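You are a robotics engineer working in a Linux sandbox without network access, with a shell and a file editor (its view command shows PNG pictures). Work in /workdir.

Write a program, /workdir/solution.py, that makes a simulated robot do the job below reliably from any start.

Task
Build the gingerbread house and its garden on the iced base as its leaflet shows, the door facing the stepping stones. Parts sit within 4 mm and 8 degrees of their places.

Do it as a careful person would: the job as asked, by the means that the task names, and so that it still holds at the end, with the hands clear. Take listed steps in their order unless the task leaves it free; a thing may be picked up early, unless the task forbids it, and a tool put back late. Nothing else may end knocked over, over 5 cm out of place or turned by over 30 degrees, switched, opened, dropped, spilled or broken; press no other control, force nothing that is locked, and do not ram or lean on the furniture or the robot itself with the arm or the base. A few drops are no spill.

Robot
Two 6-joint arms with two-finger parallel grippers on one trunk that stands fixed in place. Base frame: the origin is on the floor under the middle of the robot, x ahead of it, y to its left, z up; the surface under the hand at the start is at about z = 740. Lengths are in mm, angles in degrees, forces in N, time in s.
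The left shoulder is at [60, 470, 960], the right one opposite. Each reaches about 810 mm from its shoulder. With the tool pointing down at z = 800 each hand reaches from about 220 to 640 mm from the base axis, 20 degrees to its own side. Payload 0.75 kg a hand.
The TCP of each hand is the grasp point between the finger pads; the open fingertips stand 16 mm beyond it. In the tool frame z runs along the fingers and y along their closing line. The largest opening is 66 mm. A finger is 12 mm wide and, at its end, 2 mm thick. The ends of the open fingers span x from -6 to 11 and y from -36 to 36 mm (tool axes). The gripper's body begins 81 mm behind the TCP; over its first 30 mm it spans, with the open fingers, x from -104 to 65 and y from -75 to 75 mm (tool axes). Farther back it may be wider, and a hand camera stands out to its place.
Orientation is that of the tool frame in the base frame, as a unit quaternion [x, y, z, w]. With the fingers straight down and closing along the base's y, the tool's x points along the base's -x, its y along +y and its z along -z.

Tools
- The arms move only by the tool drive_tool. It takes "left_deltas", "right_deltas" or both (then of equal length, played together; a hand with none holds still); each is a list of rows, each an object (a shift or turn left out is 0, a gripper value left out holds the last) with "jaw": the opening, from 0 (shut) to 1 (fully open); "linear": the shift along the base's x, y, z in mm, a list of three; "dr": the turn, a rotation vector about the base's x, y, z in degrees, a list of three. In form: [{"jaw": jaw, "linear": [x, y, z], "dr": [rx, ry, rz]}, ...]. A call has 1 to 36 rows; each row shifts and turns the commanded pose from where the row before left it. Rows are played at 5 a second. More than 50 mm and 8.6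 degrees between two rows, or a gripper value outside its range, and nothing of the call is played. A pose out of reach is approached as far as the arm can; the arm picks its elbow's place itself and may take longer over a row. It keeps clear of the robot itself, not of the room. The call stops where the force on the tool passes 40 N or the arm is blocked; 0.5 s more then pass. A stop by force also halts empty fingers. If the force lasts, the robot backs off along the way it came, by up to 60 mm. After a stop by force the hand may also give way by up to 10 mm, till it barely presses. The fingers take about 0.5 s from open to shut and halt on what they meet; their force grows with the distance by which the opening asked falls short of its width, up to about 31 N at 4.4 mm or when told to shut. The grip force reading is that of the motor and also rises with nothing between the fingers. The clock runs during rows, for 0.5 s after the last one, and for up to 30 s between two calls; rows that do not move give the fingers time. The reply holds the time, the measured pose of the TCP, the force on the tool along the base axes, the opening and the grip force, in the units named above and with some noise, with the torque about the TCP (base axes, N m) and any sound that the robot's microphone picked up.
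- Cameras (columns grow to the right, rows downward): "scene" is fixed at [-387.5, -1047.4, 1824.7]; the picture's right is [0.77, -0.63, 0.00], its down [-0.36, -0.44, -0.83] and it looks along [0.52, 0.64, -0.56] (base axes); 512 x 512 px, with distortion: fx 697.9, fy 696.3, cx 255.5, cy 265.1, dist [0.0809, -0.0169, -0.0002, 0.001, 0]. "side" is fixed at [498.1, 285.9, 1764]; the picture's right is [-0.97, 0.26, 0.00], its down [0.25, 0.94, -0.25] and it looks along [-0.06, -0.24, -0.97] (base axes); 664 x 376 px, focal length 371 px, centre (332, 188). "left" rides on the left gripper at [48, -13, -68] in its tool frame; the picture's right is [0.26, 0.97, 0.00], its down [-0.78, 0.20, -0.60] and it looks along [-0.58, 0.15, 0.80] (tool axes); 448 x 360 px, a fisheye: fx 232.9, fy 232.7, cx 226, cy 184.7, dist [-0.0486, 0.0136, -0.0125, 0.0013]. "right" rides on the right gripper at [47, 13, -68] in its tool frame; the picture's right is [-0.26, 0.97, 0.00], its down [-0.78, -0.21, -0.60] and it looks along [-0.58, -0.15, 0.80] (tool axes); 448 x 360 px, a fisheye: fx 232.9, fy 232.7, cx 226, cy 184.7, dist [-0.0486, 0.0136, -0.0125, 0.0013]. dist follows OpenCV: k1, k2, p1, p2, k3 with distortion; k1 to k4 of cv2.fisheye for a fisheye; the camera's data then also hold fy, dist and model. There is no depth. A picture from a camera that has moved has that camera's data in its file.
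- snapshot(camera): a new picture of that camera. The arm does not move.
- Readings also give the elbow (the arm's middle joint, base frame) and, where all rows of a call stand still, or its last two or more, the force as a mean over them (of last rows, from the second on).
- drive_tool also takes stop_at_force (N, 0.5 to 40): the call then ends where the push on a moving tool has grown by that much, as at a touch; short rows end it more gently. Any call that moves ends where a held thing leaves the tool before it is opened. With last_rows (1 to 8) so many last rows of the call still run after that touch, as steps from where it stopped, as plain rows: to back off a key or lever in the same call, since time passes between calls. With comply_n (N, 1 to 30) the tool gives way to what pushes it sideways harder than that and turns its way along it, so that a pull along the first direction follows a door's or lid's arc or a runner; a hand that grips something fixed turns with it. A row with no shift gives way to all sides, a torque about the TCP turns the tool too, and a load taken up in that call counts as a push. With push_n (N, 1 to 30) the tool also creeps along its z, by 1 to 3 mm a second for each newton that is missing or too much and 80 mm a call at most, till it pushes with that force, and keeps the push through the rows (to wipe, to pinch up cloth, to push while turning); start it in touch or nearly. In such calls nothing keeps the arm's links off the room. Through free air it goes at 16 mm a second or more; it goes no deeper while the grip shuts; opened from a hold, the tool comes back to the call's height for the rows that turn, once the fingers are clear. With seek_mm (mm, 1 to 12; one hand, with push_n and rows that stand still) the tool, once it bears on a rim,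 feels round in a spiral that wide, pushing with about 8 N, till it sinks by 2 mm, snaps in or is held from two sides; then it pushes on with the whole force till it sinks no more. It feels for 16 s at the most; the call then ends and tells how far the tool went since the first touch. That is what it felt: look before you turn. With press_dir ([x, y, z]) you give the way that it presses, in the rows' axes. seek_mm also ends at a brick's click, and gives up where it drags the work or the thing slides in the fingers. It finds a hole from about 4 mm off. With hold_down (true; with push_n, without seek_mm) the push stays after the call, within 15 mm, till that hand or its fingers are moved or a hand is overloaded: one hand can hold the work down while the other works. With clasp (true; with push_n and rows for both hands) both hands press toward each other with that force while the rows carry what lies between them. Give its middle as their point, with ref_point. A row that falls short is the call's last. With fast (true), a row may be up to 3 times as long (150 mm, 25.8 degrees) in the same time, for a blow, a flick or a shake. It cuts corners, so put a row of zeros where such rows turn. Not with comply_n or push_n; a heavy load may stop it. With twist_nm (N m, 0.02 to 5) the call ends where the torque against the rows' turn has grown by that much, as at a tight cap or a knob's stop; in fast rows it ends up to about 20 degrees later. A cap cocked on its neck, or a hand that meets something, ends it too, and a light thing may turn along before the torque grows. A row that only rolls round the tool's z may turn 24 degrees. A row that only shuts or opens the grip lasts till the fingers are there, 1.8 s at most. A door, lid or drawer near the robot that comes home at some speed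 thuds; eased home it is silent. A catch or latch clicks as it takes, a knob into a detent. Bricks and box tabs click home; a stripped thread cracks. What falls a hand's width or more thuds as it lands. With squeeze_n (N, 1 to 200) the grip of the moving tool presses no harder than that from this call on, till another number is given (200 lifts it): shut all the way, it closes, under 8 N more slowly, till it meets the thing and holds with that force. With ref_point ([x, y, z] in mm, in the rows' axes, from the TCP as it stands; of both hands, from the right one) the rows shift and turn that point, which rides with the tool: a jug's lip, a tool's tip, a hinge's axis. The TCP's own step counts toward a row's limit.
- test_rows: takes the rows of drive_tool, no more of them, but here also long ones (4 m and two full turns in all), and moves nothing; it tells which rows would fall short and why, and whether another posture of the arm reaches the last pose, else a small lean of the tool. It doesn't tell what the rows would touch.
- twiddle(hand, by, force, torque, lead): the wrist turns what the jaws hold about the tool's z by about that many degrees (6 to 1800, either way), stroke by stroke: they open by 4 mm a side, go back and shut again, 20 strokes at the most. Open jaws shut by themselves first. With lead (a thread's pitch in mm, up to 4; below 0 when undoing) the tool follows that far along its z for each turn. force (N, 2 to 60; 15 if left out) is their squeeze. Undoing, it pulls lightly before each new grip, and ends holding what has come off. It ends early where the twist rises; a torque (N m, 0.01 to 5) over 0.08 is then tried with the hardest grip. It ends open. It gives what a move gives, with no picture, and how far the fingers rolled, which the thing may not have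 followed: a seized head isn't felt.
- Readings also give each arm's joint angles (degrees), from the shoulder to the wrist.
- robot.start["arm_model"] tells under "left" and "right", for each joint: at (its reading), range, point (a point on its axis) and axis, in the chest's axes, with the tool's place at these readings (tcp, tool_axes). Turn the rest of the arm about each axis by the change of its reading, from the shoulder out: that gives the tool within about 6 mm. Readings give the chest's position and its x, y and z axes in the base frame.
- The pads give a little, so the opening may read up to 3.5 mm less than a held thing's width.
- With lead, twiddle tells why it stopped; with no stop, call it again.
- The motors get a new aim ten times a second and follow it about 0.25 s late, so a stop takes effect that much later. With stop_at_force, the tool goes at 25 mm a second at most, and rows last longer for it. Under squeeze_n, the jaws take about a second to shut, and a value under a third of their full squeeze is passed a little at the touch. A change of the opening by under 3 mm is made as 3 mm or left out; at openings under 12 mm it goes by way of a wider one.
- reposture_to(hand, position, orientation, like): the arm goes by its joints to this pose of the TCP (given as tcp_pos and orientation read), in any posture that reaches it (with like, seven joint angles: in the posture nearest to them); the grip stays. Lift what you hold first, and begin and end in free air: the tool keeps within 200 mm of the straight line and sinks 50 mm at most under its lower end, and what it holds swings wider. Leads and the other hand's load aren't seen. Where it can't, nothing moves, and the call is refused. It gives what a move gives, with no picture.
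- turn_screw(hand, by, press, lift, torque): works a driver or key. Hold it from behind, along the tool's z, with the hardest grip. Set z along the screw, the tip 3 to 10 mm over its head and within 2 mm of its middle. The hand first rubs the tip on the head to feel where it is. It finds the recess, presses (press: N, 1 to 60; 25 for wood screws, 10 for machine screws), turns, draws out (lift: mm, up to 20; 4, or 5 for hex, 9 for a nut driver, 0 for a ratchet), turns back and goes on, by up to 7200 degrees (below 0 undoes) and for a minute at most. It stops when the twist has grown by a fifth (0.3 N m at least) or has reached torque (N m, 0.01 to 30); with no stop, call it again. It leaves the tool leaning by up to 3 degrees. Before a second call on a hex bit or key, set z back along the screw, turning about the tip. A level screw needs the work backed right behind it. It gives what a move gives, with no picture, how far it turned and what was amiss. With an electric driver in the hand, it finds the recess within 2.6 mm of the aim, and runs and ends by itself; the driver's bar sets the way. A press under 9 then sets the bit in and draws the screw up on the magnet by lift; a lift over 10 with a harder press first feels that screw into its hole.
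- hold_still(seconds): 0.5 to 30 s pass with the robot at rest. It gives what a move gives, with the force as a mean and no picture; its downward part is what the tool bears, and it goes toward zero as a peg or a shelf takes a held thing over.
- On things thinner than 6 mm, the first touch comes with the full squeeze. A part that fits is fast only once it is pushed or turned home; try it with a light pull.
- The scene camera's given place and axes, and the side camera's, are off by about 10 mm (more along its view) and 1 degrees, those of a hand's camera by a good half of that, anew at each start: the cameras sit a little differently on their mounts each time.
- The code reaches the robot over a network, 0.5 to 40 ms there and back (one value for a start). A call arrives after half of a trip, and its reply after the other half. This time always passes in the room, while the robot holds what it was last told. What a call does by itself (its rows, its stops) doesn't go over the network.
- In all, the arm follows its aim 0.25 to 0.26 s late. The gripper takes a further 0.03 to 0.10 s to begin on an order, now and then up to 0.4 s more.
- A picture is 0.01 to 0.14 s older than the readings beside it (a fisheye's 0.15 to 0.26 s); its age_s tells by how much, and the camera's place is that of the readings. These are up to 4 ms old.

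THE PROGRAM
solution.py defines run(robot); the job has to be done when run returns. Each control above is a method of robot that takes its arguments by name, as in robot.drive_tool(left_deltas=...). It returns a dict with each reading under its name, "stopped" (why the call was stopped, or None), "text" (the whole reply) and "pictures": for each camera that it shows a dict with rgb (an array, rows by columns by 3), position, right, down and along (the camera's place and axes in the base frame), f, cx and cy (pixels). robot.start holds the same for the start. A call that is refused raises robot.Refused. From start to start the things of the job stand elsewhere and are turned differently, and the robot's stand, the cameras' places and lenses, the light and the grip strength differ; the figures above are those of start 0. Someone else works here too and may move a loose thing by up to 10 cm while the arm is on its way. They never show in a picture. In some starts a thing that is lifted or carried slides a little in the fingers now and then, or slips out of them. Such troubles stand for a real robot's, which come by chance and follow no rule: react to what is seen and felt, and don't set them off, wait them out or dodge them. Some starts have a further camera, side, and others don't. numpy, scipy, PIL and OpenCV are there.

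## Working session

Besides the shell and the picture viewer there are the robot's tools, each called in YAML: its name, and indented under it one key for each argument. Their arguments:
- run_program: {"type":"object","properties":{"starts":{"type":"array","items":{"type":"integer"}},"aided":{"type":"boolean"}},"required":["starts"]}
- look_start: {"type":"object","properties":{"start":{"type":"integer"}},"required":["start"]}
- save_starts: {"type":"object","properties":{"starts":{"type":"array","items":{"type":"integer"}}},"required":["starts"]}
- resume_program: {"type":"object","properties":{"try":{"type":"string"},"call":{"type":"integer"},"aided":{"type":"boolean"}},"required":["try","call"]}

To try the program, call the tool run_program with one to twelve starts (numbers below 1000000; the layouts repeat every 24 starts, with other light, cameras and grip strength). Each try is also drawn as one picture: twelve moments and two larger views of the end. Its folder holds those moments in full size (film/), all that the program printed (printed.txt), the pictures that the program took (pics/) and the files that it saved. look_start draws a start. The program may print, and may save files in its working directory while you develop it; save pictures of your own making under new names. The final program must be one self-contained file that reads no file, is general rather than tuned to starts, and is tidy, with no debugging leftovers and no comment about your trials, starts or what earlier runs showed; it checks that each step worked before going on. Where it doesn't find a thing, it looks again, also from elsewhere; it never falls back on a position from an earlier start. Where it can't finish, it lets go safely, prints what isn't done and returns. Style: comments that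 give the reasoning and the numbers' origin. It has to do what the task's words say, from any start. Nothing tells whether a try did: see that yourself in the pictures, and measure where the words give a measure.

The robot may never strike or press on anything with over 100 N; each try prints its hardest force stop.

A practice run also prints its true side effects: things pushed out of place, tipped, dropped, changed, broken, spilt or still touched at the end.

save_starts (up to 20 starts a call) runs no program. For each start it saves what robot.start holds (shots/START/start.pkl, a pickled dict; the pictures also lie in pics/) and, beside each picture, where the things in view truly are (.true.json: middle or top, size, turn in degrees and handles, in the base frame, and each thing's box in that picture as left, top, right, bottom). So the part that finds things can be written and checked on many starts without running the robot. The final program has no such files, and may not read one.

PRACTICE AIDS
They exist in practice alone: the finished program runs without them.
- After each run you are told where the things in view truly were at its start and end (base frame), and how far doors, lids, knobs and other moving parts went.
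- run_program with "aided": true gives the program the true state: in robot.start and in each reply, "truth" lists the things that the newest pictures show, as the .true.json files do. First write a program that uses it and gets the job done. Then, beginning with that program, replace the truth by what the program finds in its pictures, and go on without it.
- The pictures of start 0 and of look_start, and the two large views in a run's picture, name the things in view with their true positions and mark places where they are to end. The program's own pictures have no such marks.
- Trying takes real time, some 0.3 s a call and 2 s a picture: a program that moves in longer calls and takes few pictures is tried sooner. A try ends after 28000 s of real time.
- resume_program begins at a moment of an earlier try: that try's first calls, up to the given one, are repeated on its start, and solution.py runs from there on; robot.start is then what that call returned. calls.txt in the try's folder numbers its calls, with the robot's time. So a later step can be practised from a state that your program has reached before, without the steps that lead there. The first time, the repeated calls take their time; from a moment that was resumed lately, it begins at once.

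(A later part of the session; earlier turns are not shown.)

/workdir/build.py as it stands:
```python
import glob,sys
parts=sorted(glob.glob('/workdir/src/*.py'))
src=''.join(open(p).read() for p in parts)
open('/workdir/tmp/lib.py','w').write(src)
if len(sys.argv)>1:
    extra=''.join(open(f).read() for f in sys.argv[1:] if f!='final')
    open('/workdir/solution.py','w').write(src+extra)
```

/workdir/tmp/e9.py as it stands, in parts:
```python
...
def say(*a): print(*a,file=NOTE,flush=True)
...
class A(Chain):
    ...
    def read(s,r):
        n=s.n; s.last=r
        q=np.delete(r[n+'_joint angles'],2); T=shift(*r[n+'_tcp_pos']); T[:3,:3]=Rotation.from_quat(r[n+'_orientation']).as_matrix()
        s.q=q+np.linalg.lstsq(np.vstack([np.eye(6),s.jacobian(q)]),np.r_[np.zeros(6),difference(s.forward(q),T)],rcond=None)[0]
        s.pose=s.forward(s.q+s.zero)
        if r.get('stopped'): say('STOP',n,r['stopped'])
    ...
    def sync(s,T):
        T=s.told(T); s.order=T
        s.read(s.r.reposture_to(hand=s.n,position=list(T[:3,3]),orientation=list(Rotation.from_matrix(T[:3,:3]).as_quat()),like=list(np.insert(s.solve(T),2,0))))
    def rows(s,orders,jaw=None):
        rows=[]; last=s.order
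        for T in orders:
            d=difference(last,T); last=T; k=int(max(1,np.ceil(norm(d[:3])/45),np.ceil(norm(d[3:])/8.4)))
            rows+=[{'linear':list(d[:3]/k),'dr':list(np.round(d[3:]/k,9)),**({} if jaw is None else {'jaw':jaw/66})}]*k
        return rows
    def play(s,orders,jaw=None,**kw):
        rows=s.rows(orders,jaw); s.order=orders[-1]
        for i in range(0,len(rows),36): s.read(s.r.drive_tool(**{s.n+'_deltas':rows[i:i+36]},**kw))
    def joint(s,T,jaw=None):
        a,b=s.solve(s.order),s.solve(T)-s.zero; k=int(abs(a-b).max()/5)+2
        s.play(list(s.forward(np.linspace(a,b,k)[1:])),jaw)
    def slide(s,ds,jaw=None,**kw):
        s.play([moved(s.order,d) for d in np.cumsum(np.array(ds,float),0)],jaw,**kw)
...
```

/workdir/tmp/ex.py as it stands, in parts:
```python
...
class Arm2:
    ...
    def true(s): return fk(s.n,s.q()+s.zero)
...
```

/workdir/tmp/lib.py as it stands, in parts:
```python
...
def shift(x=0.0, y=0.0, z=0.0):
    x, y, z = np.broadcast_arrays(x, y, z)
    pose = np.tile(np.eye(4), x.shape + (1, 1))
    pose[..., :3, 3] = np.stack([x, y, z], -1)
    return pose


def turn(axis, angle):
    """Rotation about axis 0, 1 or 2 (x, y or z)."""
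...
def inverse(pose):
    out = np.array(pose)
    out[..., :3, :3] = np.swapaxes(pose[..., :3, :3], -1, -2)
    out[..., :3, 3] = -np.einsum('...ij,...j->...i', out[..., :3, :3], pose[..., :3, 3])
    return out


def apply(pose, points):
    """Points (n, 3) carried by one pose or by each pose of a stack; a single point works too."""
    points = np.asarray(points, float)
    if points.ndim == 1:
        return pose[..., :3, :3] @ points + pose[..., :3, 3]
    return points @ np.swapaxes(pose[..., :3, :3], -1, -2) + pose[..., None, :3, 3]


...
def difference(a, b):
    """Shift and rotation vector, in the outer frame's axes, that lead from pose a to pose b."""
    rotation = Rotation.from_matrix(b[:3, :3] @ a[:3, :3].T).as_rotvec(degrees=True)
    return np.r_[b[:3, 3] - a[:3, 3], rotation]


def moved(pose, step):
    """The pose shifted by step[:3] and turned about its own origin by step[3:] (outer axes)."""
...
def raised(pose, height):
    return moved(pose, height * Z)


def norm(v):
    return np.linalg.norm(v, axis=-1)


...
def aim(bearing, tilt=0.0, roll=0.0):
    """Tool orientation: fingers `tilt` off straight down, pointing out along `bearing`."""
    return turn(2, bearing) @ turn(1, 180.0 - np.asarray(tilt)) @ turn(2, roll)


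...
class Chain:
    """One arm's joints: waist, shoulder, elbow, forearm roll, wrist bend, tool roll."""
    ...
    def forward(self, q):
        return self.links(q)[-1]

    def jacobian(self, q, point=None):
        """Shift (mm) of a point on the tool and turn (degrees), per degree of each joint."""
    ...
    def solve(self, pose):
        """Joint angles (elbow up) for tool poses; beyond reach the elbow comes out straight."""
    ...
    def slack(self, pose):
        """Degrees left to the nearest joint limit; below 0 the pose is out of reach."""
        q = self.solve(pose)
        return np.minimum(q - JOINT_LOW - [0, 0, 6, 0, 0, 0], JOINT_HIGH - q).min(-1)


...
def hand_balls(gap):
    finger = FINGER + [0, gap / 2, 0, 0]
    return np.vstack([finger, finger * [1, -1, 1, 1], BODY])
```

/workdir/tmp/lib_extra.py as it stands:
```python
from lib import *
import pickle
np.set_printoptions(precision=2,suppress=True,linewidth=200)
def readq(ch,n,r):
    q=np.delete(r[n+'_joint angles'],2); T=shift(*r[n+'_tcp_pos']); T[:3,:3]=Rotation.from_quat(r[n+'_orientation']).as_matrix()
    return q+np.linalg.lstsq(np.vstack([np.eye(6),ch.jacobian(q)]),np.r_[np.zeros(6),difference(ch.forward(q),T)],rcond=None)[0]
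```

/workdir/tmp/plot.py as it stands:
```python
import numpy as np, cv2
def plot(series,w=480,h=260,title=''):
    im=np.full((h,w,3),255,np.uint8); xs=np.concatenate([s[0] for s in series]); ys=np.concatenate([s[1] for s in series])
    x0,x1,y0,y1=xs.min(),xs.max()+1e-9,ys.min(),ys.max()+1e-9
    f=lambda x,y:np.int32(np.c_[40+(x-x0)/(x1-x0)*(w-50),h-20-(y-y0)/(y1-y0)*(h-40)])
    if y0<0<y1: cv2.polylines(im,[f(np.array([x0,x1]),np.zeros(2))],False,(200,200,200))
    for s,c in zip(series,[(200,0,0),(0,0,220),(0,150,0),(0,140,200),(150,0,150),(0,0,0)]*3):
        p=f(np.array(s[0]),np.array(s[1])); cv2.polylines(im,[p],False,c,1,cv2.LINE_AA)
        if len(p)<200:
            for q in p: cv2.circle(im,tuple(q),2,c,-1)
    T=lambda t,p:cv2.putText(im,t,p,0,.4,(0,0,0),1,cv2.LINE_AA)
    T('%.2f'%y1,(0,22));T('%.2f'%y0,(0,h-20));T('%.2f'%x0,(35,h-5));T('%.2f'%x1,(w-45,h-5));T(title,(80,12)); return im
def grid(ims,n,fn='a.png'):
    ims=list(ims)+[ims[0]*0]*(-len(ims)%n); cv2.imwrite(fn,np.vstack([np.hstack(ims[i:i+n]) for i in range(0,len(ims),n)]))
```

```bash
cd /workdir/tmp; python3 - <<'EOF'
import pickle,numpy as np
from plot import *
np.set_printoptions(precision=2,suppress=True,linewidth=200)
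L=pickle.load(open('../runs/015_start0/log.pkl','rb')); ims=[]
for sp in (5,2,.7):
  for n in('left','right'):
    S=[l[2][n] for l in L if l[0]==('rep',sp)]; print(sp,n,'z',np.array([s['e'][2] for s in S]),'sd',np.std([s['e'] for s in S],0),'sdq',np.std([s['q'] for s in S],0))
for n in('left','right'):
    S=[l[2][n] for l in L if l[0] in('down','upw','x','rest')]; x=np.arange(len(S))
    ims.append(plot([(x,np.array([s['q'][k]-S[0]['q'][k] for s in S])) for k in range(6)],title=n+' q',w=800,h=300))
    ims.append(plot([(x,np.array([s['qc'][k]-s['q'][k] for s in S])) for k in range(6)],title=n+' lead',w=800,h=300))
    ims.append(plot([(x,np.array([s['e'][k] for s in S])) for k in range(3)],title=n+' e',w=800,h=300))
    ims.append(plot([(x,np.array([s['mf'][k] for s in S])) for k in range(3)],title=n+' f',w=800,h=300))
grid(ims,2)
EOF
```

```text
5 left z [-3.65 -5.25 -4.15 -5.56 -7.35 -5.05 -4.14 -5.74] sd [0.46 0.44 1.1  0.07 0.09 0.03] sdq [0.02 0.01 0.22 0.02 0.15 0.03]
5 right z [-3.29 -3.09 -1.81 -4.1  -3.99 -4.6  -3.41 -3.6 ] sd [0.53 0.51 0.78 0.03 0.05 0.03] sdq [0.04 0.08 0.19 0.02 0.11 0.01]
2 left z [-6.45 -4.75 -7.05 -5.55 -5.06 -4.95 -4.86 -4.85] sd [0.5  0.25 0.81 0.07 0.09 0.01] sdq [0.01 0.03 0.15 0.01 0.08 0.01]
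2 right z [-2.9  -4.2  -4.2  -2.21 -2.9  -3.6  -3.9  -3.31] sd [0.52 0.39 0.66 0.05 0.08 0.04] sdq [0.02 0.04 0.14 0.02 0.09 0.07]
0.7 left z [-4.95 -5.65 -6.05 -6.24 -7.95 -7.34 -8.46 -7.75] sd [0.29 0.22 1.17 0.06 0.06 0.04] sdq [0.01 0.06 0.16 0.03 0.14 0.05]
0.7 right z [-3.51 -3.2  -4.5  -4.31 -4.69 -5.8  -5.3  -5.11] sd [0.4  0.32 0.82 0.03 0.04 0.02] sdq [0.01 0.05 0.16 0.01 0.13 0.03]
```

View /workdir/tmp/a.png

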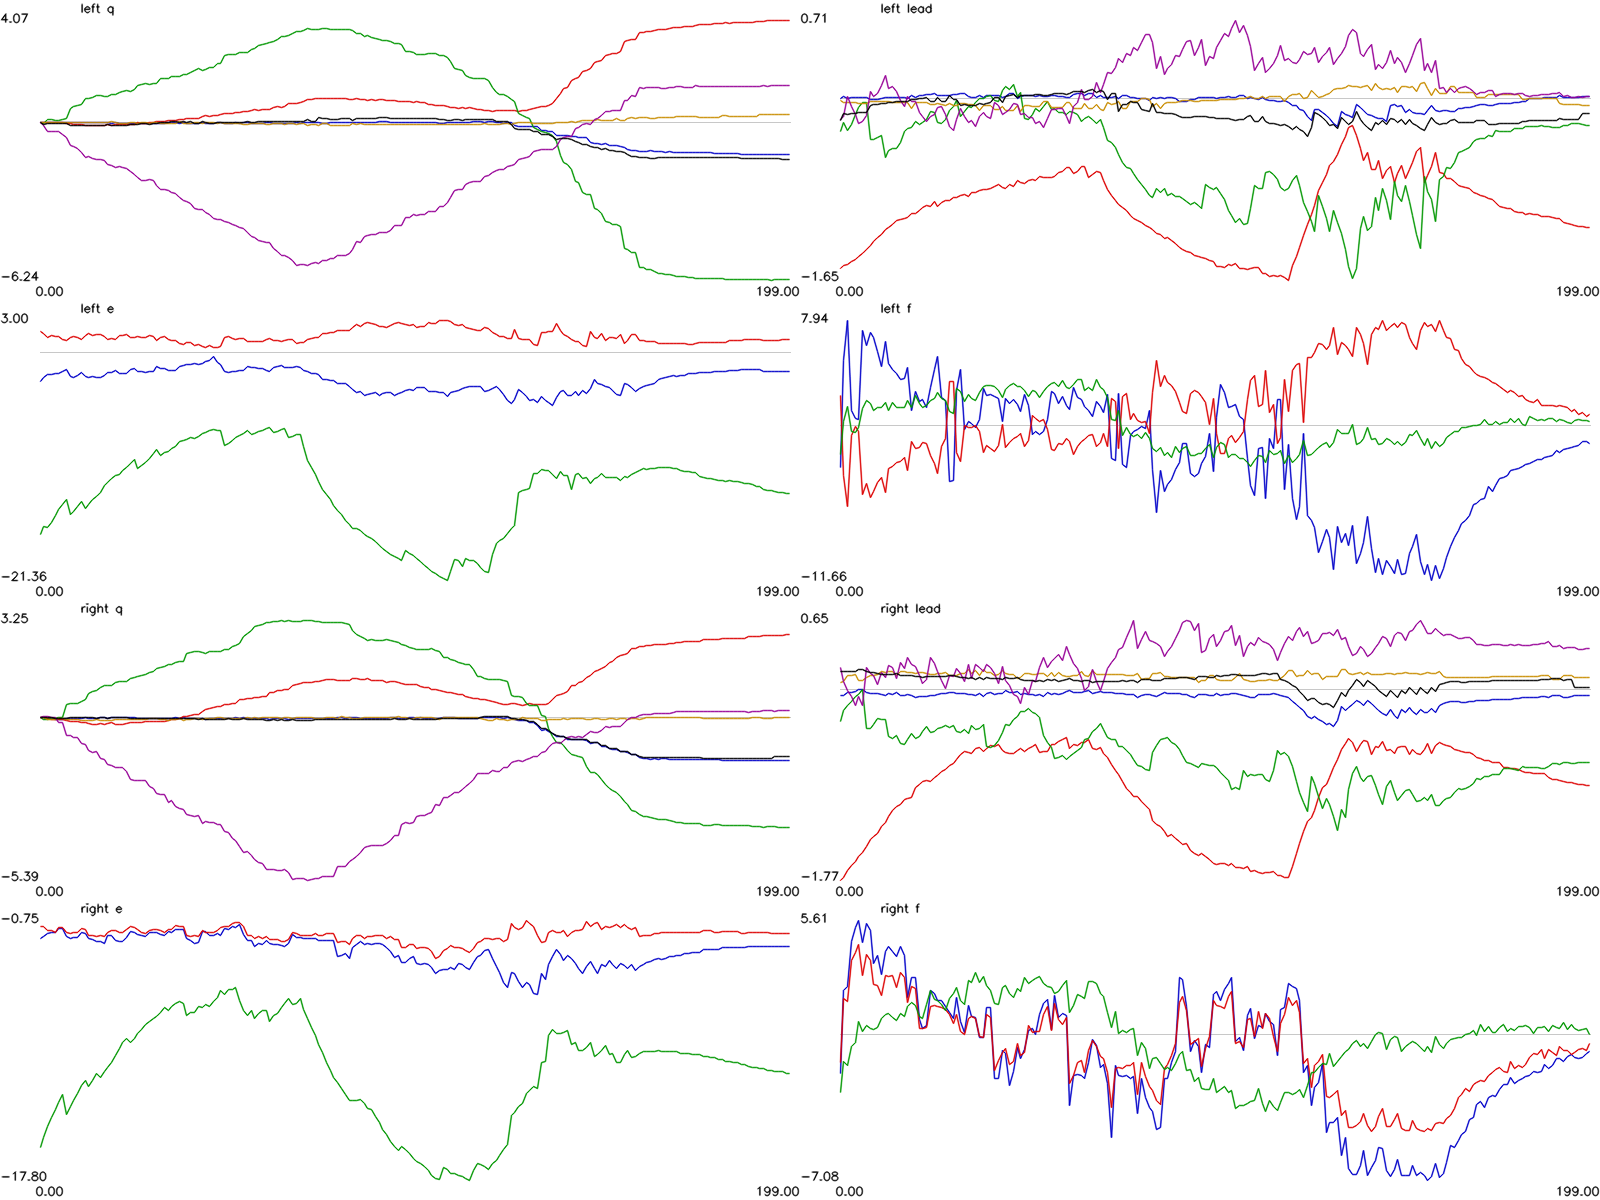

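```bash
cd /workdir; cat > tmp/e11.py <<'EOF'
def run(robot):
    arms={n:A(robot,n) for n in('left','right')}; Lf,Rt=arms.values()
    park=lambda a:shift(300,-300*a.sign,1000)@aim(35*a.sign)
    for a in arms.values(): a.sync(park(a))
    arms['left'].sync(shift(520,150,900)@aim(-35,10,30)); arms['right'].sync(shift(430,-200,900)@aim(35,0,-60))
    LOG=[]
    def both(ds,tag):
        kw={}
        for n,a in arms.items():
            o=[moved(a.order,d) for d in np.cumsum(np.array(ds,float),0)]; kw[n+'_deltas']=a.rows(o); a.order=o[-1]
        r=robot.drive_tool(**kw)
        for n,a in arms.items(): a.read(r)
        LOG.append((tag,r['t'],{n:dict(q=a.q,qc=a.solve(a.order),e=difference(a.order,a.forward(a.q)),f=r[n+'_contact_force'],mf=r.get(n+'_mean force'),tq=r[n+'_wrist_torque'],z=a.order[2,3],J=a.jacobian(a.q)) for n,a in arms.items()}))
    still=[[0,0,0]]*4
    robot.hold_still(seconds=30); robot.hold_still(seconds=30)
    for i in range(10): both(still,'rest')
    for st in (.01,.3,1):
        for i in range(16): both([[0,0,st*(-1)**i]]+still,('alt',st))
    for i in range(20): both([[0,0,-.1]]+still,('z',.1))
    for i in range(20): both([[0,.1,0]]+still,('y',.1))
    for i in range(10): both(still,'rest')
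    pickle.dump(LOG,open('log.pkl','wb'))
    for a in arms.values(): a.joint(park(a))
    # clearance between hands
    for lt,lroll,rt,rroll,sep in ((45,0,45,0,30),(45,180,45,180,30),(55,0,55,0,30),(55,180,55,180,30),(70,0,70,0,20),(35,0,35,0,80),(35,180,35,180,80),(45,0,45,90,30)):
        TL=shift(360,sep/2,900)@aim(-90,lt,lroll); TR=shift(360,-sep/2,900)@aim(90,rt,rroll)
        TL=TL@turn(2,0); 
        say(lt,lroll,rt,rroll,sep,Lf.slack(TL),Rt.slack(TR))
        if min(Lf.slack(TL),Rt.slack(TR))<-8: continue
        try:
            Lf.sync(TL); Rt.sync(moved(TR,[0,-150,0]))
            r=robot.test_rows(right_deltas=[{'linear':[0,5,0]}]*34); say(r['text'][:600])
        except robot.Refused as e: say('refused',e)
        Rt.sync(park(Rt)); Lf.sync(park(Lf))
    # dragging
    def drag(a,p,yaw,d,tilt=0):
        T=shift(*p)@aim(yaw,tilt)@shift(0,0,-15.5)
        a.joint(raised(T,60),0); a.joint(raised(T,15),0)
        for i in range(3): a.slide([difference(a.pose,raised(T,12))[:3]*.8,[0,0,0]])
        say('above',difference(a.pose,T))
        a.slide([[0,0,-3]]*9); say('in',difference(a.pose,T),a.last[a.n+'_contact_force'])
        for i in range(4):
            a.slide([np.array(d)/32]*8); say('drag',difference(T,a.pose),a.last[a.n+'_contact_force'])
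        a.slide([[0,0,10]]*8)
    drag(Lf,(498,56,758),-90,(-160,0,0))
    drag(Lf,(422.5,316,756),-86,(-70,-5,0))
EOF
python3 build.py tmp/e9.py tmp/e11.py
```

```text
(no output)
```

run_program:
  starts: [0]

```text
start 0: the program ran to its end; ended at 342 s after 178 calls; force stops 0; side effects: none; picture: runs/016_start0/film.png
truly, at the start (base frame, mm): iced base middle [505.0, 56.0, 749.0], turned 179.0 degrees; side wall middle [463.0, 319.0, 775.0], turned -86.0 degrees; footed tree half middle [378.0, 357.0, 779.0], turned -86.0 degrees; pointed tree half middle [385.0, 268.0, 782.0], turned -86.0 degrees; side wall middle [504.0, 322.0, 775.0], turned -86.0 degrees; footed tree half middle [426.0, 271.0, 779.0], turned -86.0 degrees; pointed tree half middle [419.0, 361.0, 782.0], turned -86.0 degrees; door gable middle [586.0, 329.0, 791.0], turned -86.0 degrees; window gable middle [545.0, 325.0, 791.0], turned -86.0 degrees; chocolate fence middle [336.0, 375.0, 764.0], turned -86.0 degrees; chocolate fence middle [341.0, 309.0, 764.0], turned -86.0 degrees; chocolate fence middle [346.0, 244.0, 764.0], turned -86.0 degrees; lollipop middle [394.0, -201.0, 776.0], turned -178.0 degrees; roof panel middle [557.0, -132.0, 755.0], turned -6.0 degrees; lollipop middle [552.0, -277.0, 747.0], turned 61.0 degrees; roof panel middle [700.0, -283.0, 755.0], turned -146.0 degrees
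truly, at the end (base frame, mm): iced base middle [365.0, 62.0, 749.0], turned -176.0 degrees; side wall middle [402.0, 313.0, 775.0], turned -84.0 degrees; footed tree half middle [316.0, 350.0, 779.0], turned -84.0 degrees; pointed tree half middle [325.0, 261.0, 782.0], turned -84.0 degrees; side wall middle [443.0, 317.0, 775.0], turned -84.0 degrees; footed tree half middle [366.0, 265.0, 779.0], turned -84.0 degrees; pointed tree half middle [357.0, 354.0, 782.0], turned -84.0 degrees; door gable middle [525.0, 326.0, 791.0], turned -84.0 degrees; window gable middle [484.0, 322.0, 791.0], turned -84.0 degrees; chocolate fence middle [273.0, 367.0, 764.0], turned -84.0 degrees; chocolate fence middle [280.0, 302.0, 764.0], turned -84.0 degrees; chocolate fence middle [286.0, 235.0, 764.0], turned -84.0 degrees; lollipop middle [394.0, -201.0, 776.0], turned -178.0 degrees; roof panel middle [557.0, -132.0, 755.0], turned -6.0 degrees; lollipop middle [552.0, -277.0, 747.0], turned 61.0 degrees; roof panel middle [700.0, -283.0, 755.0], turned -146.0 degrees
```

```bash
cd /workdir/tmp; cat ../runs/016_start0/note.txt; python3 - <<'EOF'
import pickle,numpy as np
from plot import *
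np.set_printoptions(precision=2,suppress=True,linewidth=200)
L=pickle.load(open('../runs/016_start0/log.pkl','rb')); ims=[]
for n in('left','right'):
    S=[l[2][n] for l in L]; x=np.arange(len(S))
    ims.append(plot([(x,np.array([s['q'][k]-S[0]['q'][k] for s in S])) for k in range(6)],title=n+' q',w=800,h=300))
    tau=np.array([np.degrees(s['J'][:3]).T@np.array(s['mf'])/1000+s['J'][3:].T@np.array(s['tq']) for s in S])
    ims.append(plot([(x,tau[:,k]) for k in range(6)],title=n+' tau',w=800,h=300))
grid(ims,2)
EOF
```

```text
45 0 45 0 30 21.469335728027303 21.469335728027303
every row is in reach
45 180 45 180 30 21.469335728027303 21.469335728027303
every row is in reach
55 0 55 0 30 22.43468632827622 22.43468632827622
every row is in reach
55 180 55 180 30 22.43468632827622 22.43468632827622
every row is in reach
70 0 70 0 20 30.9920885856844 30.9920885856844
every row is in reach
35 0 35 0 80 26.077560573965776 26.077560573965776
every row is in reach
35 180 35 180 80 26.077560573965776 26.077560573965776
every row is in reach
45 0 45 90 30 21.469335728027303 21.469335728027303
every row is in reach
above [ 2.06 -3.4  -7.67 -0.73 -0.7  -0.02]
in [ 2.22 -2.93  2.48 -0.66 -0.39  0.06] [9.4, -8.6, 2.1]
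drag [-24.67  16.98  -1.72   0.8   -0.54   2.35] [17.6, -10.1, 1.2]
drag [-57.28  21.88  -1.75   1.36  -0.72   3.15] [15.2, -8.2, 0.3]
drag [-94.28  20.86  -2.12   1.6   -0.82   3.58] [15.2, -7.5, 1.2]
drag [-135.16   17.08   -1.97    2.05   -0.73    4.02] [11.5, -6.3, -1.2]
above [  1.77  -0.69 -11.73  -0.11  -0.17   0.1 ]
in [ 1.14 -0.55  8.07 -0.24 -0.31 -0.36] [-11.8, 5.0, 19.6]
drag [-2.18  0.24 -8.01 -0.36 -1.79  0.48] [15.2, -2.7, 3.8]
drag [-17.63  -0.17  -7.7   -0.31  -2.     0.81] [15.7, -2.1, 5.2]
drag [-35.28  -1.68  -7.92  -0.25  -1.75   1.38] [13.5, -0.7, 6.5]
drag [-52.3   -5.77  -7.87  -0.23  -1.87   1.25] [13.0, -1.9, 6.8]
```

View /workdir/tmp/a.png

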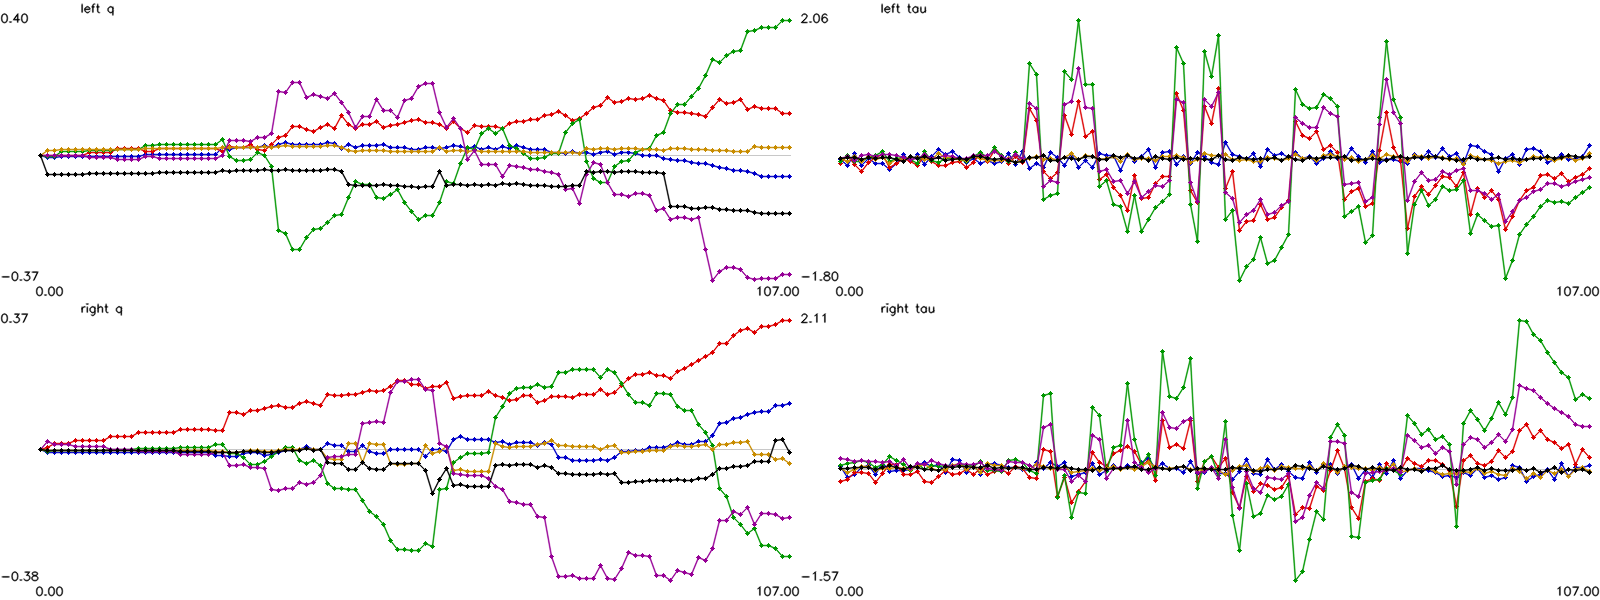

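```bash
cd /workdir
cat > tmp/e12.py <<'EOF'
def run(robot):
    arms={n:A(robot,n) for n in('left','right')}; Lf,Rt=arms.values()
    park=lambda a:shift(300,-300*a.sign,1000)@aim(35*a.sign)
    for a in arms.values(): a.sync(park(a))
    B=hand_balls(20); pics=[]
    def gap(a,b):
        p,q=apply(a,B[:,:3]),apply(b,B[:,:3]); return (norm(p[:,None]-q)-B[:,3]-B[:,None,3]).min()
    for lt,lroll,rt,rroll in ((45,0,45,0),(45,180,45,180),(55,0,55,180),(70,0,70,0),(35,180,35,180),(45,0,45,90),(20,0,85,0)):
        TL=shift(360,0,920)@aim(-90,lt,lroll); TR=shift(360,0,920)@aim(90,rt,rroll)
        say(lt,lroll,rt,rroll,Lf.slack(TL),Rt.slack(TR))
        try:
            Lf.sync(TL); Rt.sync(moved(TR,[0,-150,0])); Lf.play([Lf.order],20); Rt.play([Rt.order],20)
            for i in range(30):
                g=gap(Lf.pose,Rt.pose); 
                if g<4: break
                Rt.slide([[0,min(max(g*.5,3),25),0]]); 
                if g<40: say('  sep %.0f gap %.0f'%(Lf.pose[1,3]-Rt.pose[1,3],gap(Lf.pose,Rt.pose)),difference(Rt.forward(Rt.q),Rt.order)[:3],Rt.last['stopped'])
                if Rt.last['stopped']: break
            pics.append([robot.snapshot(camera=c)['pictures'][c]['rgb'] for c in('left','side')])
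            Rt.slide([[0,-25,0]]*6)
        except robot.Refused as e: say('refused',e)
        Rt.sync(park(Rt)); Lf.sync(park(Lf))
    pickle.dump(pics,open('log.pkl','wb'))
EOF
python3 build.py tmp/e9.py tmp/e12.py
```

```text
(no output)
```

run_program:
  starts: [0]

```text
start 0: the program ran to its end; ended at 126 s after 119 calls; force stops 0; side effects: none; picture: runs/017_start0/film.png
truly, at the start (base frame, mm): iced base middle [505.0, 56.0, 749.0], turned 179.0 degrees; side wall middle [463.0, 319.0, 775.0], turned -86.0 degrees; footed tree half middle [378.0, 357.0, 779.0], turned -86.0 degrees; pointed tree half middle [385.0, 268.0, 782.0], turned -86.0 degrees; side wall middle [504.0, 322.0, 775.0], turned -86.0 degrees; footed tree half middle [426.0, 271.0, 779.0], turned -86.0 degrees; pointed tree half middle [419.0, 361.0, 782.0], turned -86.0 degrees; door gable middle [586.0, 329.0, 791.0], turned -86.0 degrees; window gable middle [545.0, 325.0, 791.0], turned -86.0 degrees; chocolate fence middle [336.0, 375.0, 764.0], turned -86.0 degrees; chocolate fence middle [341.0, 309.0, 764.0], turned -86.0 degrees; chocolate fence middle [346.0, 244.0, 764.0], turned -86.0 degrees; lollipop middle [394.0, -201.0, 776.0], turned -178.0 degrees; roof panel middle [557.0, -132.0, 755.0], turned -6.0 degrees; lollipop middle [552.0, -277.0, 747.0], turned 61.0 degrees; roof panel middle [700.0, -283.0, 755.0], turned -146.0 degrees
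truly, at the end (base frame, mm): iced base middle [505.0, 56.0, 749.0], turned 179.0 degrees; side wall middle [463.0, 319.0, 775.0], turned -86.0 degrees; footed tree half middle [378.0, 357.0, 779.0], turned -86.0 degrees; pointed tree half middle [385.0, 268.0, 782.0], turned -86.0 degrees; side wall middle [504.0, 322.0, 775.0], turned -86.0 degrees; footed tree half middle [426.0, 271.0, 779.0], turned -86.0 degrees; pointed tree half middle [419.0, 361.0, 782.0], turned -86.0 degrees; door gable middle [586.0, 329.0, 791.0], turned -86.0 degrees; window gable middle [545.0, 325.0, 791.0], turned -86.0 degrees; chocolate fence middle [336.0, 375.0, 764.0], turned -86.0 degrees; chocolate fence middle [341.0, 309.0, 764.0], turned -86.0 degrees; chocolate fence middle [346.0, 244.0, 764.0], turned -86.0 degrees; lollipop middle [394.0, -201.0, 776.0], turned -178.0 degrees; roof panel middle [557.0, -132.0, 755.0], turned -6.0 degrees; lollipop middle [552.0, -277.0, 747.0], turned 61.0 degrees; roof panel middle [700.0, -283.0, 755.0], turned -146.0 degrees
```

```bash
cd /workdir/tmp; awk '/^  sep/{a=b;b=$0;next}{if(b){print a;print b};a="";b="";print}END{print a;print b}' ../runs/017_start0/note.txt | cut -c1-200; python3 - <<'EOF'
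import pickle,numpy as np,cv2
from plot import *
P=pickle.load(open('../runs/017_start0/log.pkl','rb'))
grid([cv2.resize(p[1][100:376,220:560,::-1],None,fx=1.3,fy=1.3) for p in P],4)
EOF
```

```text
45 0 45 0 23.033314045855214 23.033314045855214
  sep 29 gap 5 [2.38 3.97 6.92] None
  sep 27 gap 3 [1.87 4.77 7.33] None
45 180 45 180 23.033314045855214 23.033314045855214
  sep 41 gap 7 [3.06 4.24 7.83] None
  sep 37 gap 4 [2.26 4.29 7.63] None
55 0 55 180 22.11394670119889 22.11394670119889
  sep 34 gap 4 [2.21 4.24 8.55] None
  sep 31 gap 2 [1.61 4.43 8.43] None
70 0 70 0 31.42314524625464 31.42314524625464
  sep 35 gap 5 [3.67 1.66 7.57] None
  sep 34 gap 4 [2.28 3.35 7.48] None
35 180 35 180 29.697105519555173 29.697105519555173
  sep 35 gap 4 [1.62 3.63 8.39] None
  sep 32 gap 2 [0.61 3.63 8.87] None
45 0 45 90 23.033314045855214 23.033314045855214
  sep 33 gap 5 [3.36 3.35 8.72] None
  sep 30 gap 3 [2.17 3.06 8.83] None
20 0 85 0 33.7012510905879 19.496943146155218
  sep 27 gap 5 [2.63 3.31 7.38] None
  sep 25 gap 2 [0.33 4.03 7.87] None
```

View /workdir/tmp/a.png

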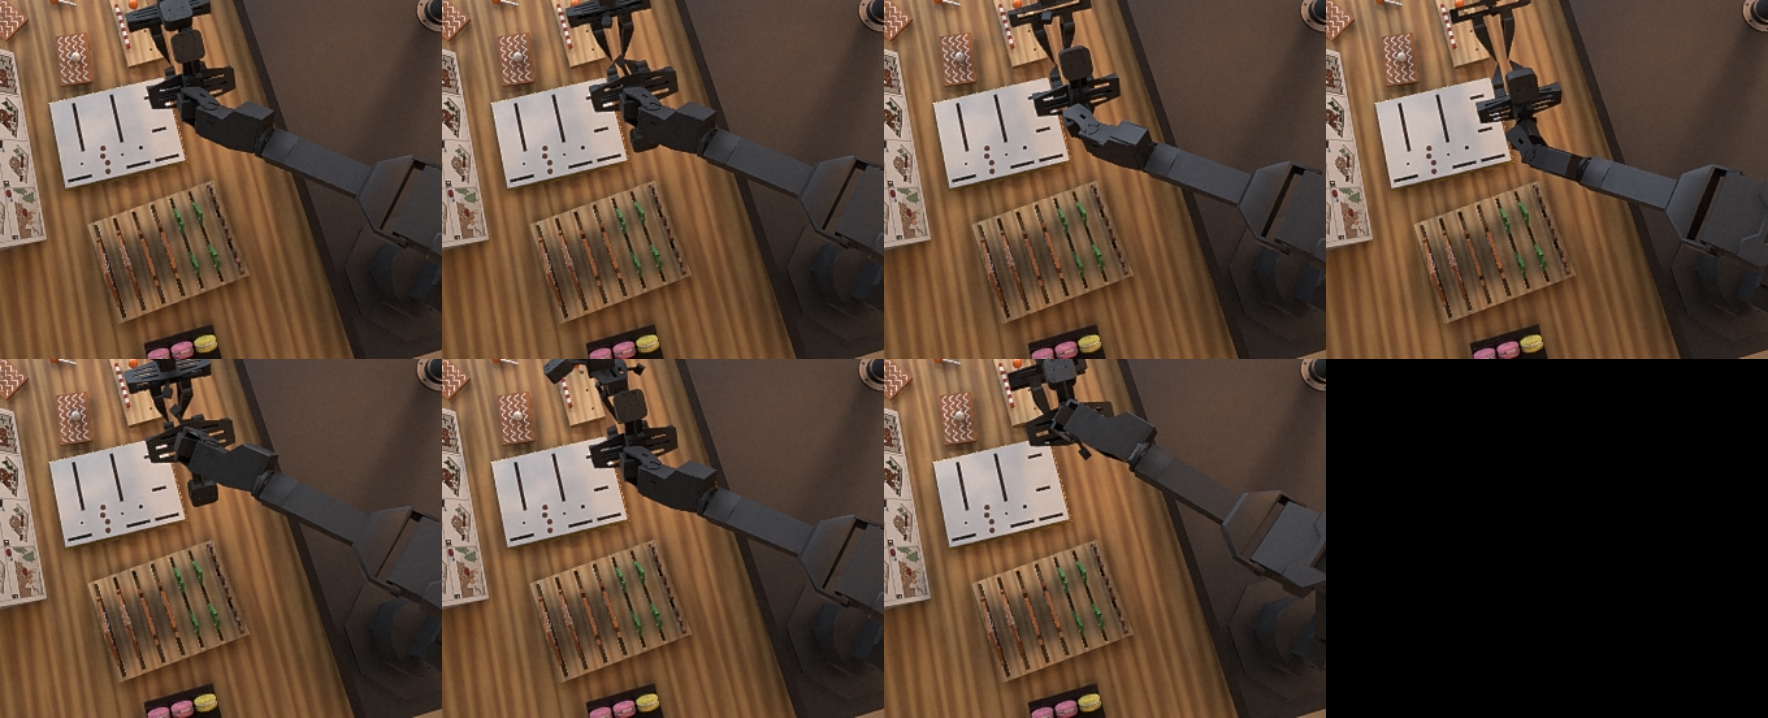

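```bash
cd /workdir/tmp; python3 - <<'EOF'
import pickle,numpy as np,cv2
from plot import *
a=pickle.load(open('../runs/007_start0/log.pkl','rb')); b=pickle.load(open('../runs/008_start0/log.pkl','rb'))
print([l['tag'] for l in a]); print([l['tag'] for l in b])
EOF
python3 - <<'EOF'
import pickle,numpy as np,cv2,sys
sys.path.insert(0,'/workdir/tmp')
from plot import *
a=pickle.load(open('/workdir/runs/007_start0/log.pkl','rb')); b=pickle.load(open('/workdir/runs/008_start0/log.pkl','rb'))
S=[a[i] for i in np.linspace(0,len(a)-1,10).astype(int)]+[b[i] for i in np.linspace(0,len(b)-1,6).astype(int)]
ims=[]
for l in S:
    im=l['pic']['rgb'][...,::-1].copy(); cv2.putText(im,l['tag'],(5,15),0,.5,(0,255,255)); ims.append(im)
grid(ims,4,'/workdir/tmp/a.png')
EOF
```

```text
['finger', 'finger', 'finger', 'finger', 'finger', 'finger', 'finger', 'finger', 'finger', 'finger', 'finger', 'finger', 'hand', 'hand', 'hand', 'hand', 'hand', 'above chocolate fence', 'pre chocolate fence', 'grip chocolate fence', 'held chocolate fence', 'show chocolate fence', 'show chocolate fence', 'above footed tree half', 'pre footed tree half', 'grip footed tree half', 'held footed tree half', 'show footed tree half', 'show footed tree half', 'above pointed tree half', 'pre pointed tree half', 'grip pointed tree half', 'held pointed tree half', 'show pointed tree half', 'show pointed tree half', 'above side wall', 'pre side wall', 'grip side wall', 'held side wall', 'show side wall', 'show side wall', 'above window gable', 'pre window gable', 'grip window gable', 'held window gable', 'show window gable', 'show window gable', 'above door gable', 'pre door gable', 'grip door gable', 'held door gable', 'show door gable', 'show door gable']
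['roof', 'roof', 'roof', 'roof', 'roof', 'roof', 'lolli', 'lolli', 'lolli', 'lolli', 'block', 'block', 'block', 'block', 'block', 'rack', 'rack', 'rack', 'rack', 'rack', 'rack', 'rack', 'rack', 'rack', 'rack']
```

View /workdir/tmp/a.png

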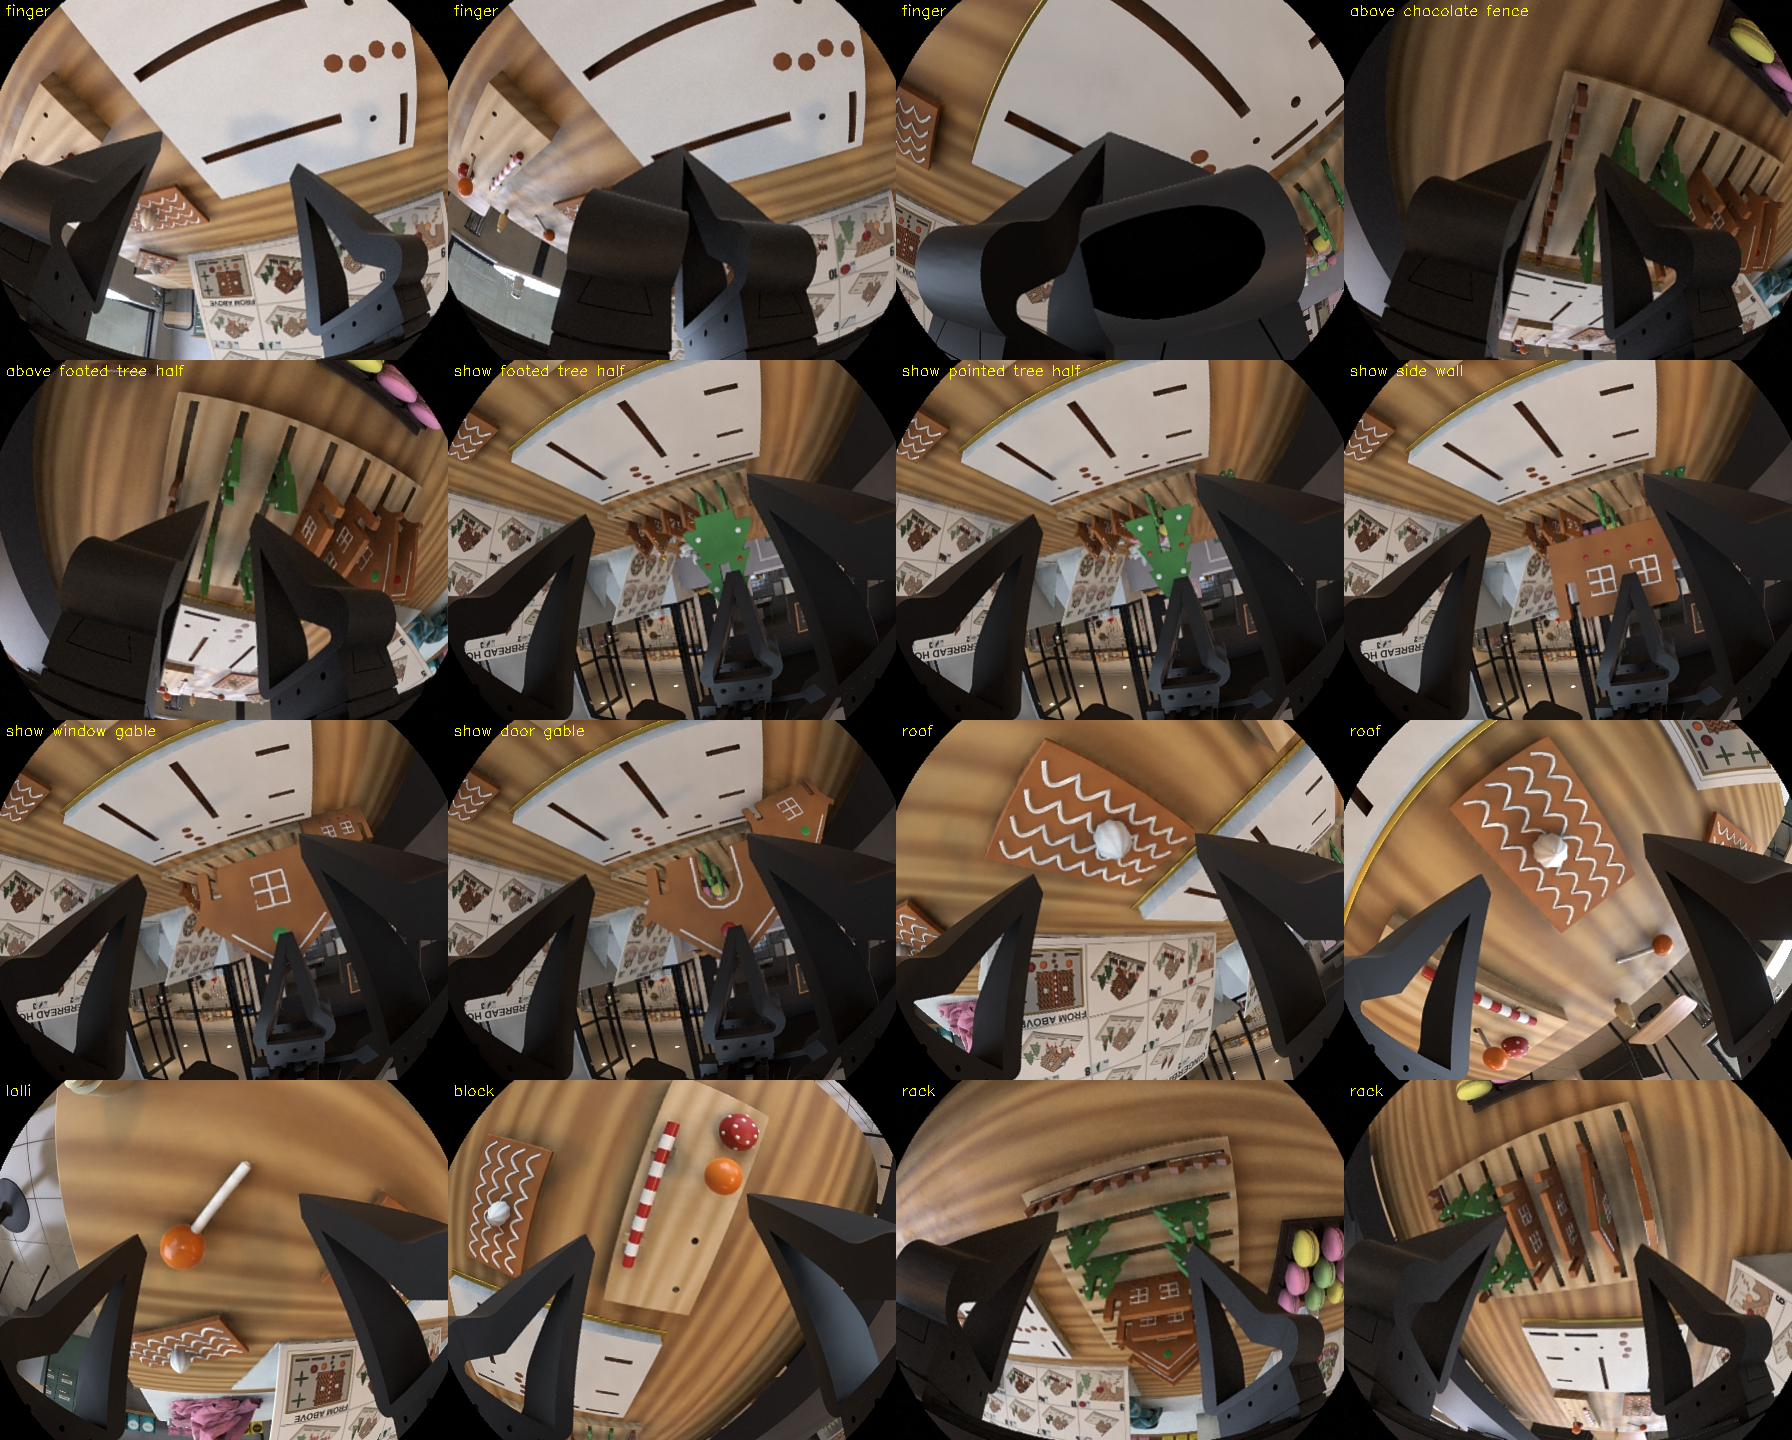

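```bash
cd /workdir/tmp; cat > chk.py <<'EOF'
from lib_extra import *
import json
for s in range(24):
    st=pickle.load(open(f'../shots/{s}/start.pkl','rb')); out=[s]
    for n in('left','right'):
        p=st['pictures'][n]; ch=Chain(n); q=readq(ch,n,st); C=shift(*p['position']); C[:3,:3]=np.array([p['right'],p['down'],p['along']]).T
        T=shift(*st[n+'_tcp_pos']); T[:3,:3]=Rotation.from_quat(st[n+'_orientation']).as_matrix()
        M=inverse(T)@C; out+=[p['model'][:4],p['rgb'].shape[:2],round(p['f']),M[:3,3].round(1),M[:3,2],np.abs(difference(ch.forward(q),T)).max().round(1)]
    tr={}
    for c in('scene','side','left','right'):
        for t in json.load(open(f'../shots/{s}/pics/000_{c}.true.json'))['things']: tr[t['name'],tuple(t['centre'])]=t
    B=[t for t in tr.values() if t['name']=='iced base'][0]
    if s<6 or s%6==0: print(*out,B['centre'],len(tr))
    else: print(s,out[1:4],out[7:10],B['centre'],B['yaw'])
print(st['arm_model']['left'].keys() if isinstance(st['arm_model']['left'],dict) else st['arm_model']['left'])
print(st['arm_model']['left'])
EOF
python3 chk.py | cut -c1-900
```

```text
0 fish (360, 448) 233 [ 47.4 -13.  -67.6] [-0.58  0.15  0.8 ] 0.1 fish (360, 448) 233 [ 47.4  12.1 -68.6] [-0.58 -0.15  0.8 ] 0.0 [505.0, 56.0, 749.0] 16
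1 fish (360, 448) 233 [ 47.8 -12.7 -67.5] [-0.58  0.15  0.8 ] 0.0 fish (360, 448) 233 [ 47.9  12.8 -68.2] [-0.58 -0.15  0.8 ] 0.0 [556.0, 67.0, 749.0] 16
2 fish (360, 448) 233 [ 47.6 -12.5 -67.6] [-0.58  0.15  0.8 ] 0.1 fish (360, 448) 233 [ 48.1  12.6 -68.3] [-0.58 -0.15  0.8 ] 0.0 [472.0, 41.0, 749.0] 16
3 fish (360, 448) 233 [ 47.4 -13.3 -67.4] [-0.58  0.15  0.8 ] 0.1 fish (360, 448) 233 [ 47.3  12.1 -68.4] [-0.58 -0.15  0.8 ] 0.1 [449.0, 77.0, 749.0] 16
4 fish (360, 448) 233 [ 47.6 -12.3 -67.6] [-0.58  0.15  0.8 ] 0.1 fish (360, 448) 233 [ 47.8  13.  -68.5] [-0.58 -0.15  0.8 ] 0.0 [506.0, 42.0, 749.0] 16
5 fish (360, 448) 233 [ 47.9 -13.  -67.4] [-0.58  0.15  0.8 ] 0.0 fish (360, 448) 233 [ 47.6  12.6 -68.3] [-0.58 -0.15  0.8 ] 0.0 [544.0, 73.0, 749.0] 16
6 fish (360, 448) 233 [ 47.2 -12.9 -67.6] [-0.58  0.16  0.8 ] 0.1 fish (360, 448) 233 [ 47.6  12.5 -68.2] [-0.58 -0.15  0.8 ] 0.0 [509.0, 30.0, 749.0] 16
7 ['fish', (360, 448), 233] ['fish', (360, 448), 233] [552.0, -20.0, 749.0] 22.0
8 ['fish', (360, 448), 233] ['fish', (360, 448), 233] [552.0, -70.0, 749.0] -90.0
9 ['fish', (360, 448), 233] ['fish', (360, 448), 233] [447.0, -7.0, 749.0] 178.0
10 ['fish', (360, 448), 233] ['fish', (360, 448), 233] [509.0, -70.0, 749.0] -90.0
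11 ['fish', (360, 448), 233] ['fish', (360, 448), 233] [556.0, -12.0, 749.0] 2.0
12 fish (360, 448) 233 [ 48.1 -12.8 -67.4] [-0.58  0.15  0.8 ] 0.1 fish (360, 448) 233 [ 48.3  12.3 -68.6] [-0.58 -0.15  0.8 ] 0.1 [566.0, 28.0, 749.0] 16
13 ['fish', (360, 448), 233] ['fish', (360, 448), 233] [527.0, -49.0, 749.0] -179.0
14 ['fish', (360, 448), 233] ['fish', (360, 448), 233] [538.0, 37.0, 749.0] -93.0
15 ['fish', (360, 448), 233] ['fish', (360, 448), 233] [531.0, -86.0, 749.0] 175.0
16 ['fish', (360, 448), 233] ['fish', (360, 448), 233] [632.0, -109.0, 749.0] -96.0
17 ['fish', (360, 448), 233] ['fish', (360, 448), 233] [537.0, 42.0, 749.0] -89.0
18 fish (360, 448) 233 [ 47.6 -12.3 -67.3] [-0.58  0.15  0.8 ] 0.1 fish (360, 448) 233 [ 47.7  13.4 -68.7] [-0.58 -0.15  0.8 ] 0.0 [535.0, -165.0, 749.0] 16
19 ['fish', (360, 448), 233] ['fish', (360, 448), 233] [536.0, -48.0, 749.0] -90.0
20 ['fish', (360, 448), 233] ['fish', (360, 448), 233] [538.0, -41.0, 749.0] -3.0
21 ['fish', (360, 448), 233] ['fish', (360, 448), 233] [538.0, 41.0, 749.0] -88.0
22 ['fish', (360, 448), 233] ['fish', (360, 448), 233] [539.0, 89.0, 749.0] -86.0
23 ['fish', (360, 448), 233] ['fish', (360, 448), 233] [563.0, -21.0, 749.0] -92.0
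dict_keys(['at', 'range', 'point', 'axis', 'slides', 'tcp', 'tool_axes'])
{'at': [33.84, 13.78, 0.0, 86.89, 0.11, 80.14, 33.7], 'range': [[-175.0, 175.0], [-104.0, 70.0], [0.0, 0.0], [2.0, 178.0], [-175.0, 175.0], [-105.0, 126.0], [-175.0, 175.0]], 'point': [[60.0, 470.0, -48.1], [60.0, 470.0, 0.0], [60.0, 470.0, 0.0], [167.4, 398.0, 277.2], [330.6, 288.6, 240.2], [412.3, 233.9, 221.7], [410.9, 234.5, 116.9]], 'axis': [[0.0, 0.0, -1.0], [0.5568, 0.8306, 0.0], [0.0, 0.0, 0.0], [0.5568, 0.8306, 0.0], [-0.8163, 0.5472, 0.1851], [0.5565, 0.8308, -0.0019], [0.0127, -0.0062, 0.9999]], 'slides': [False, False, False, False, False, False, False], 'tcp': [409.8, 235.1, 21.9], 'tool_axes': [[-0.9999, 0.0012, 0.012], [0.0013, 1.0, 0.0062], [-0.012, 0.0062, -0.9999]]}
```

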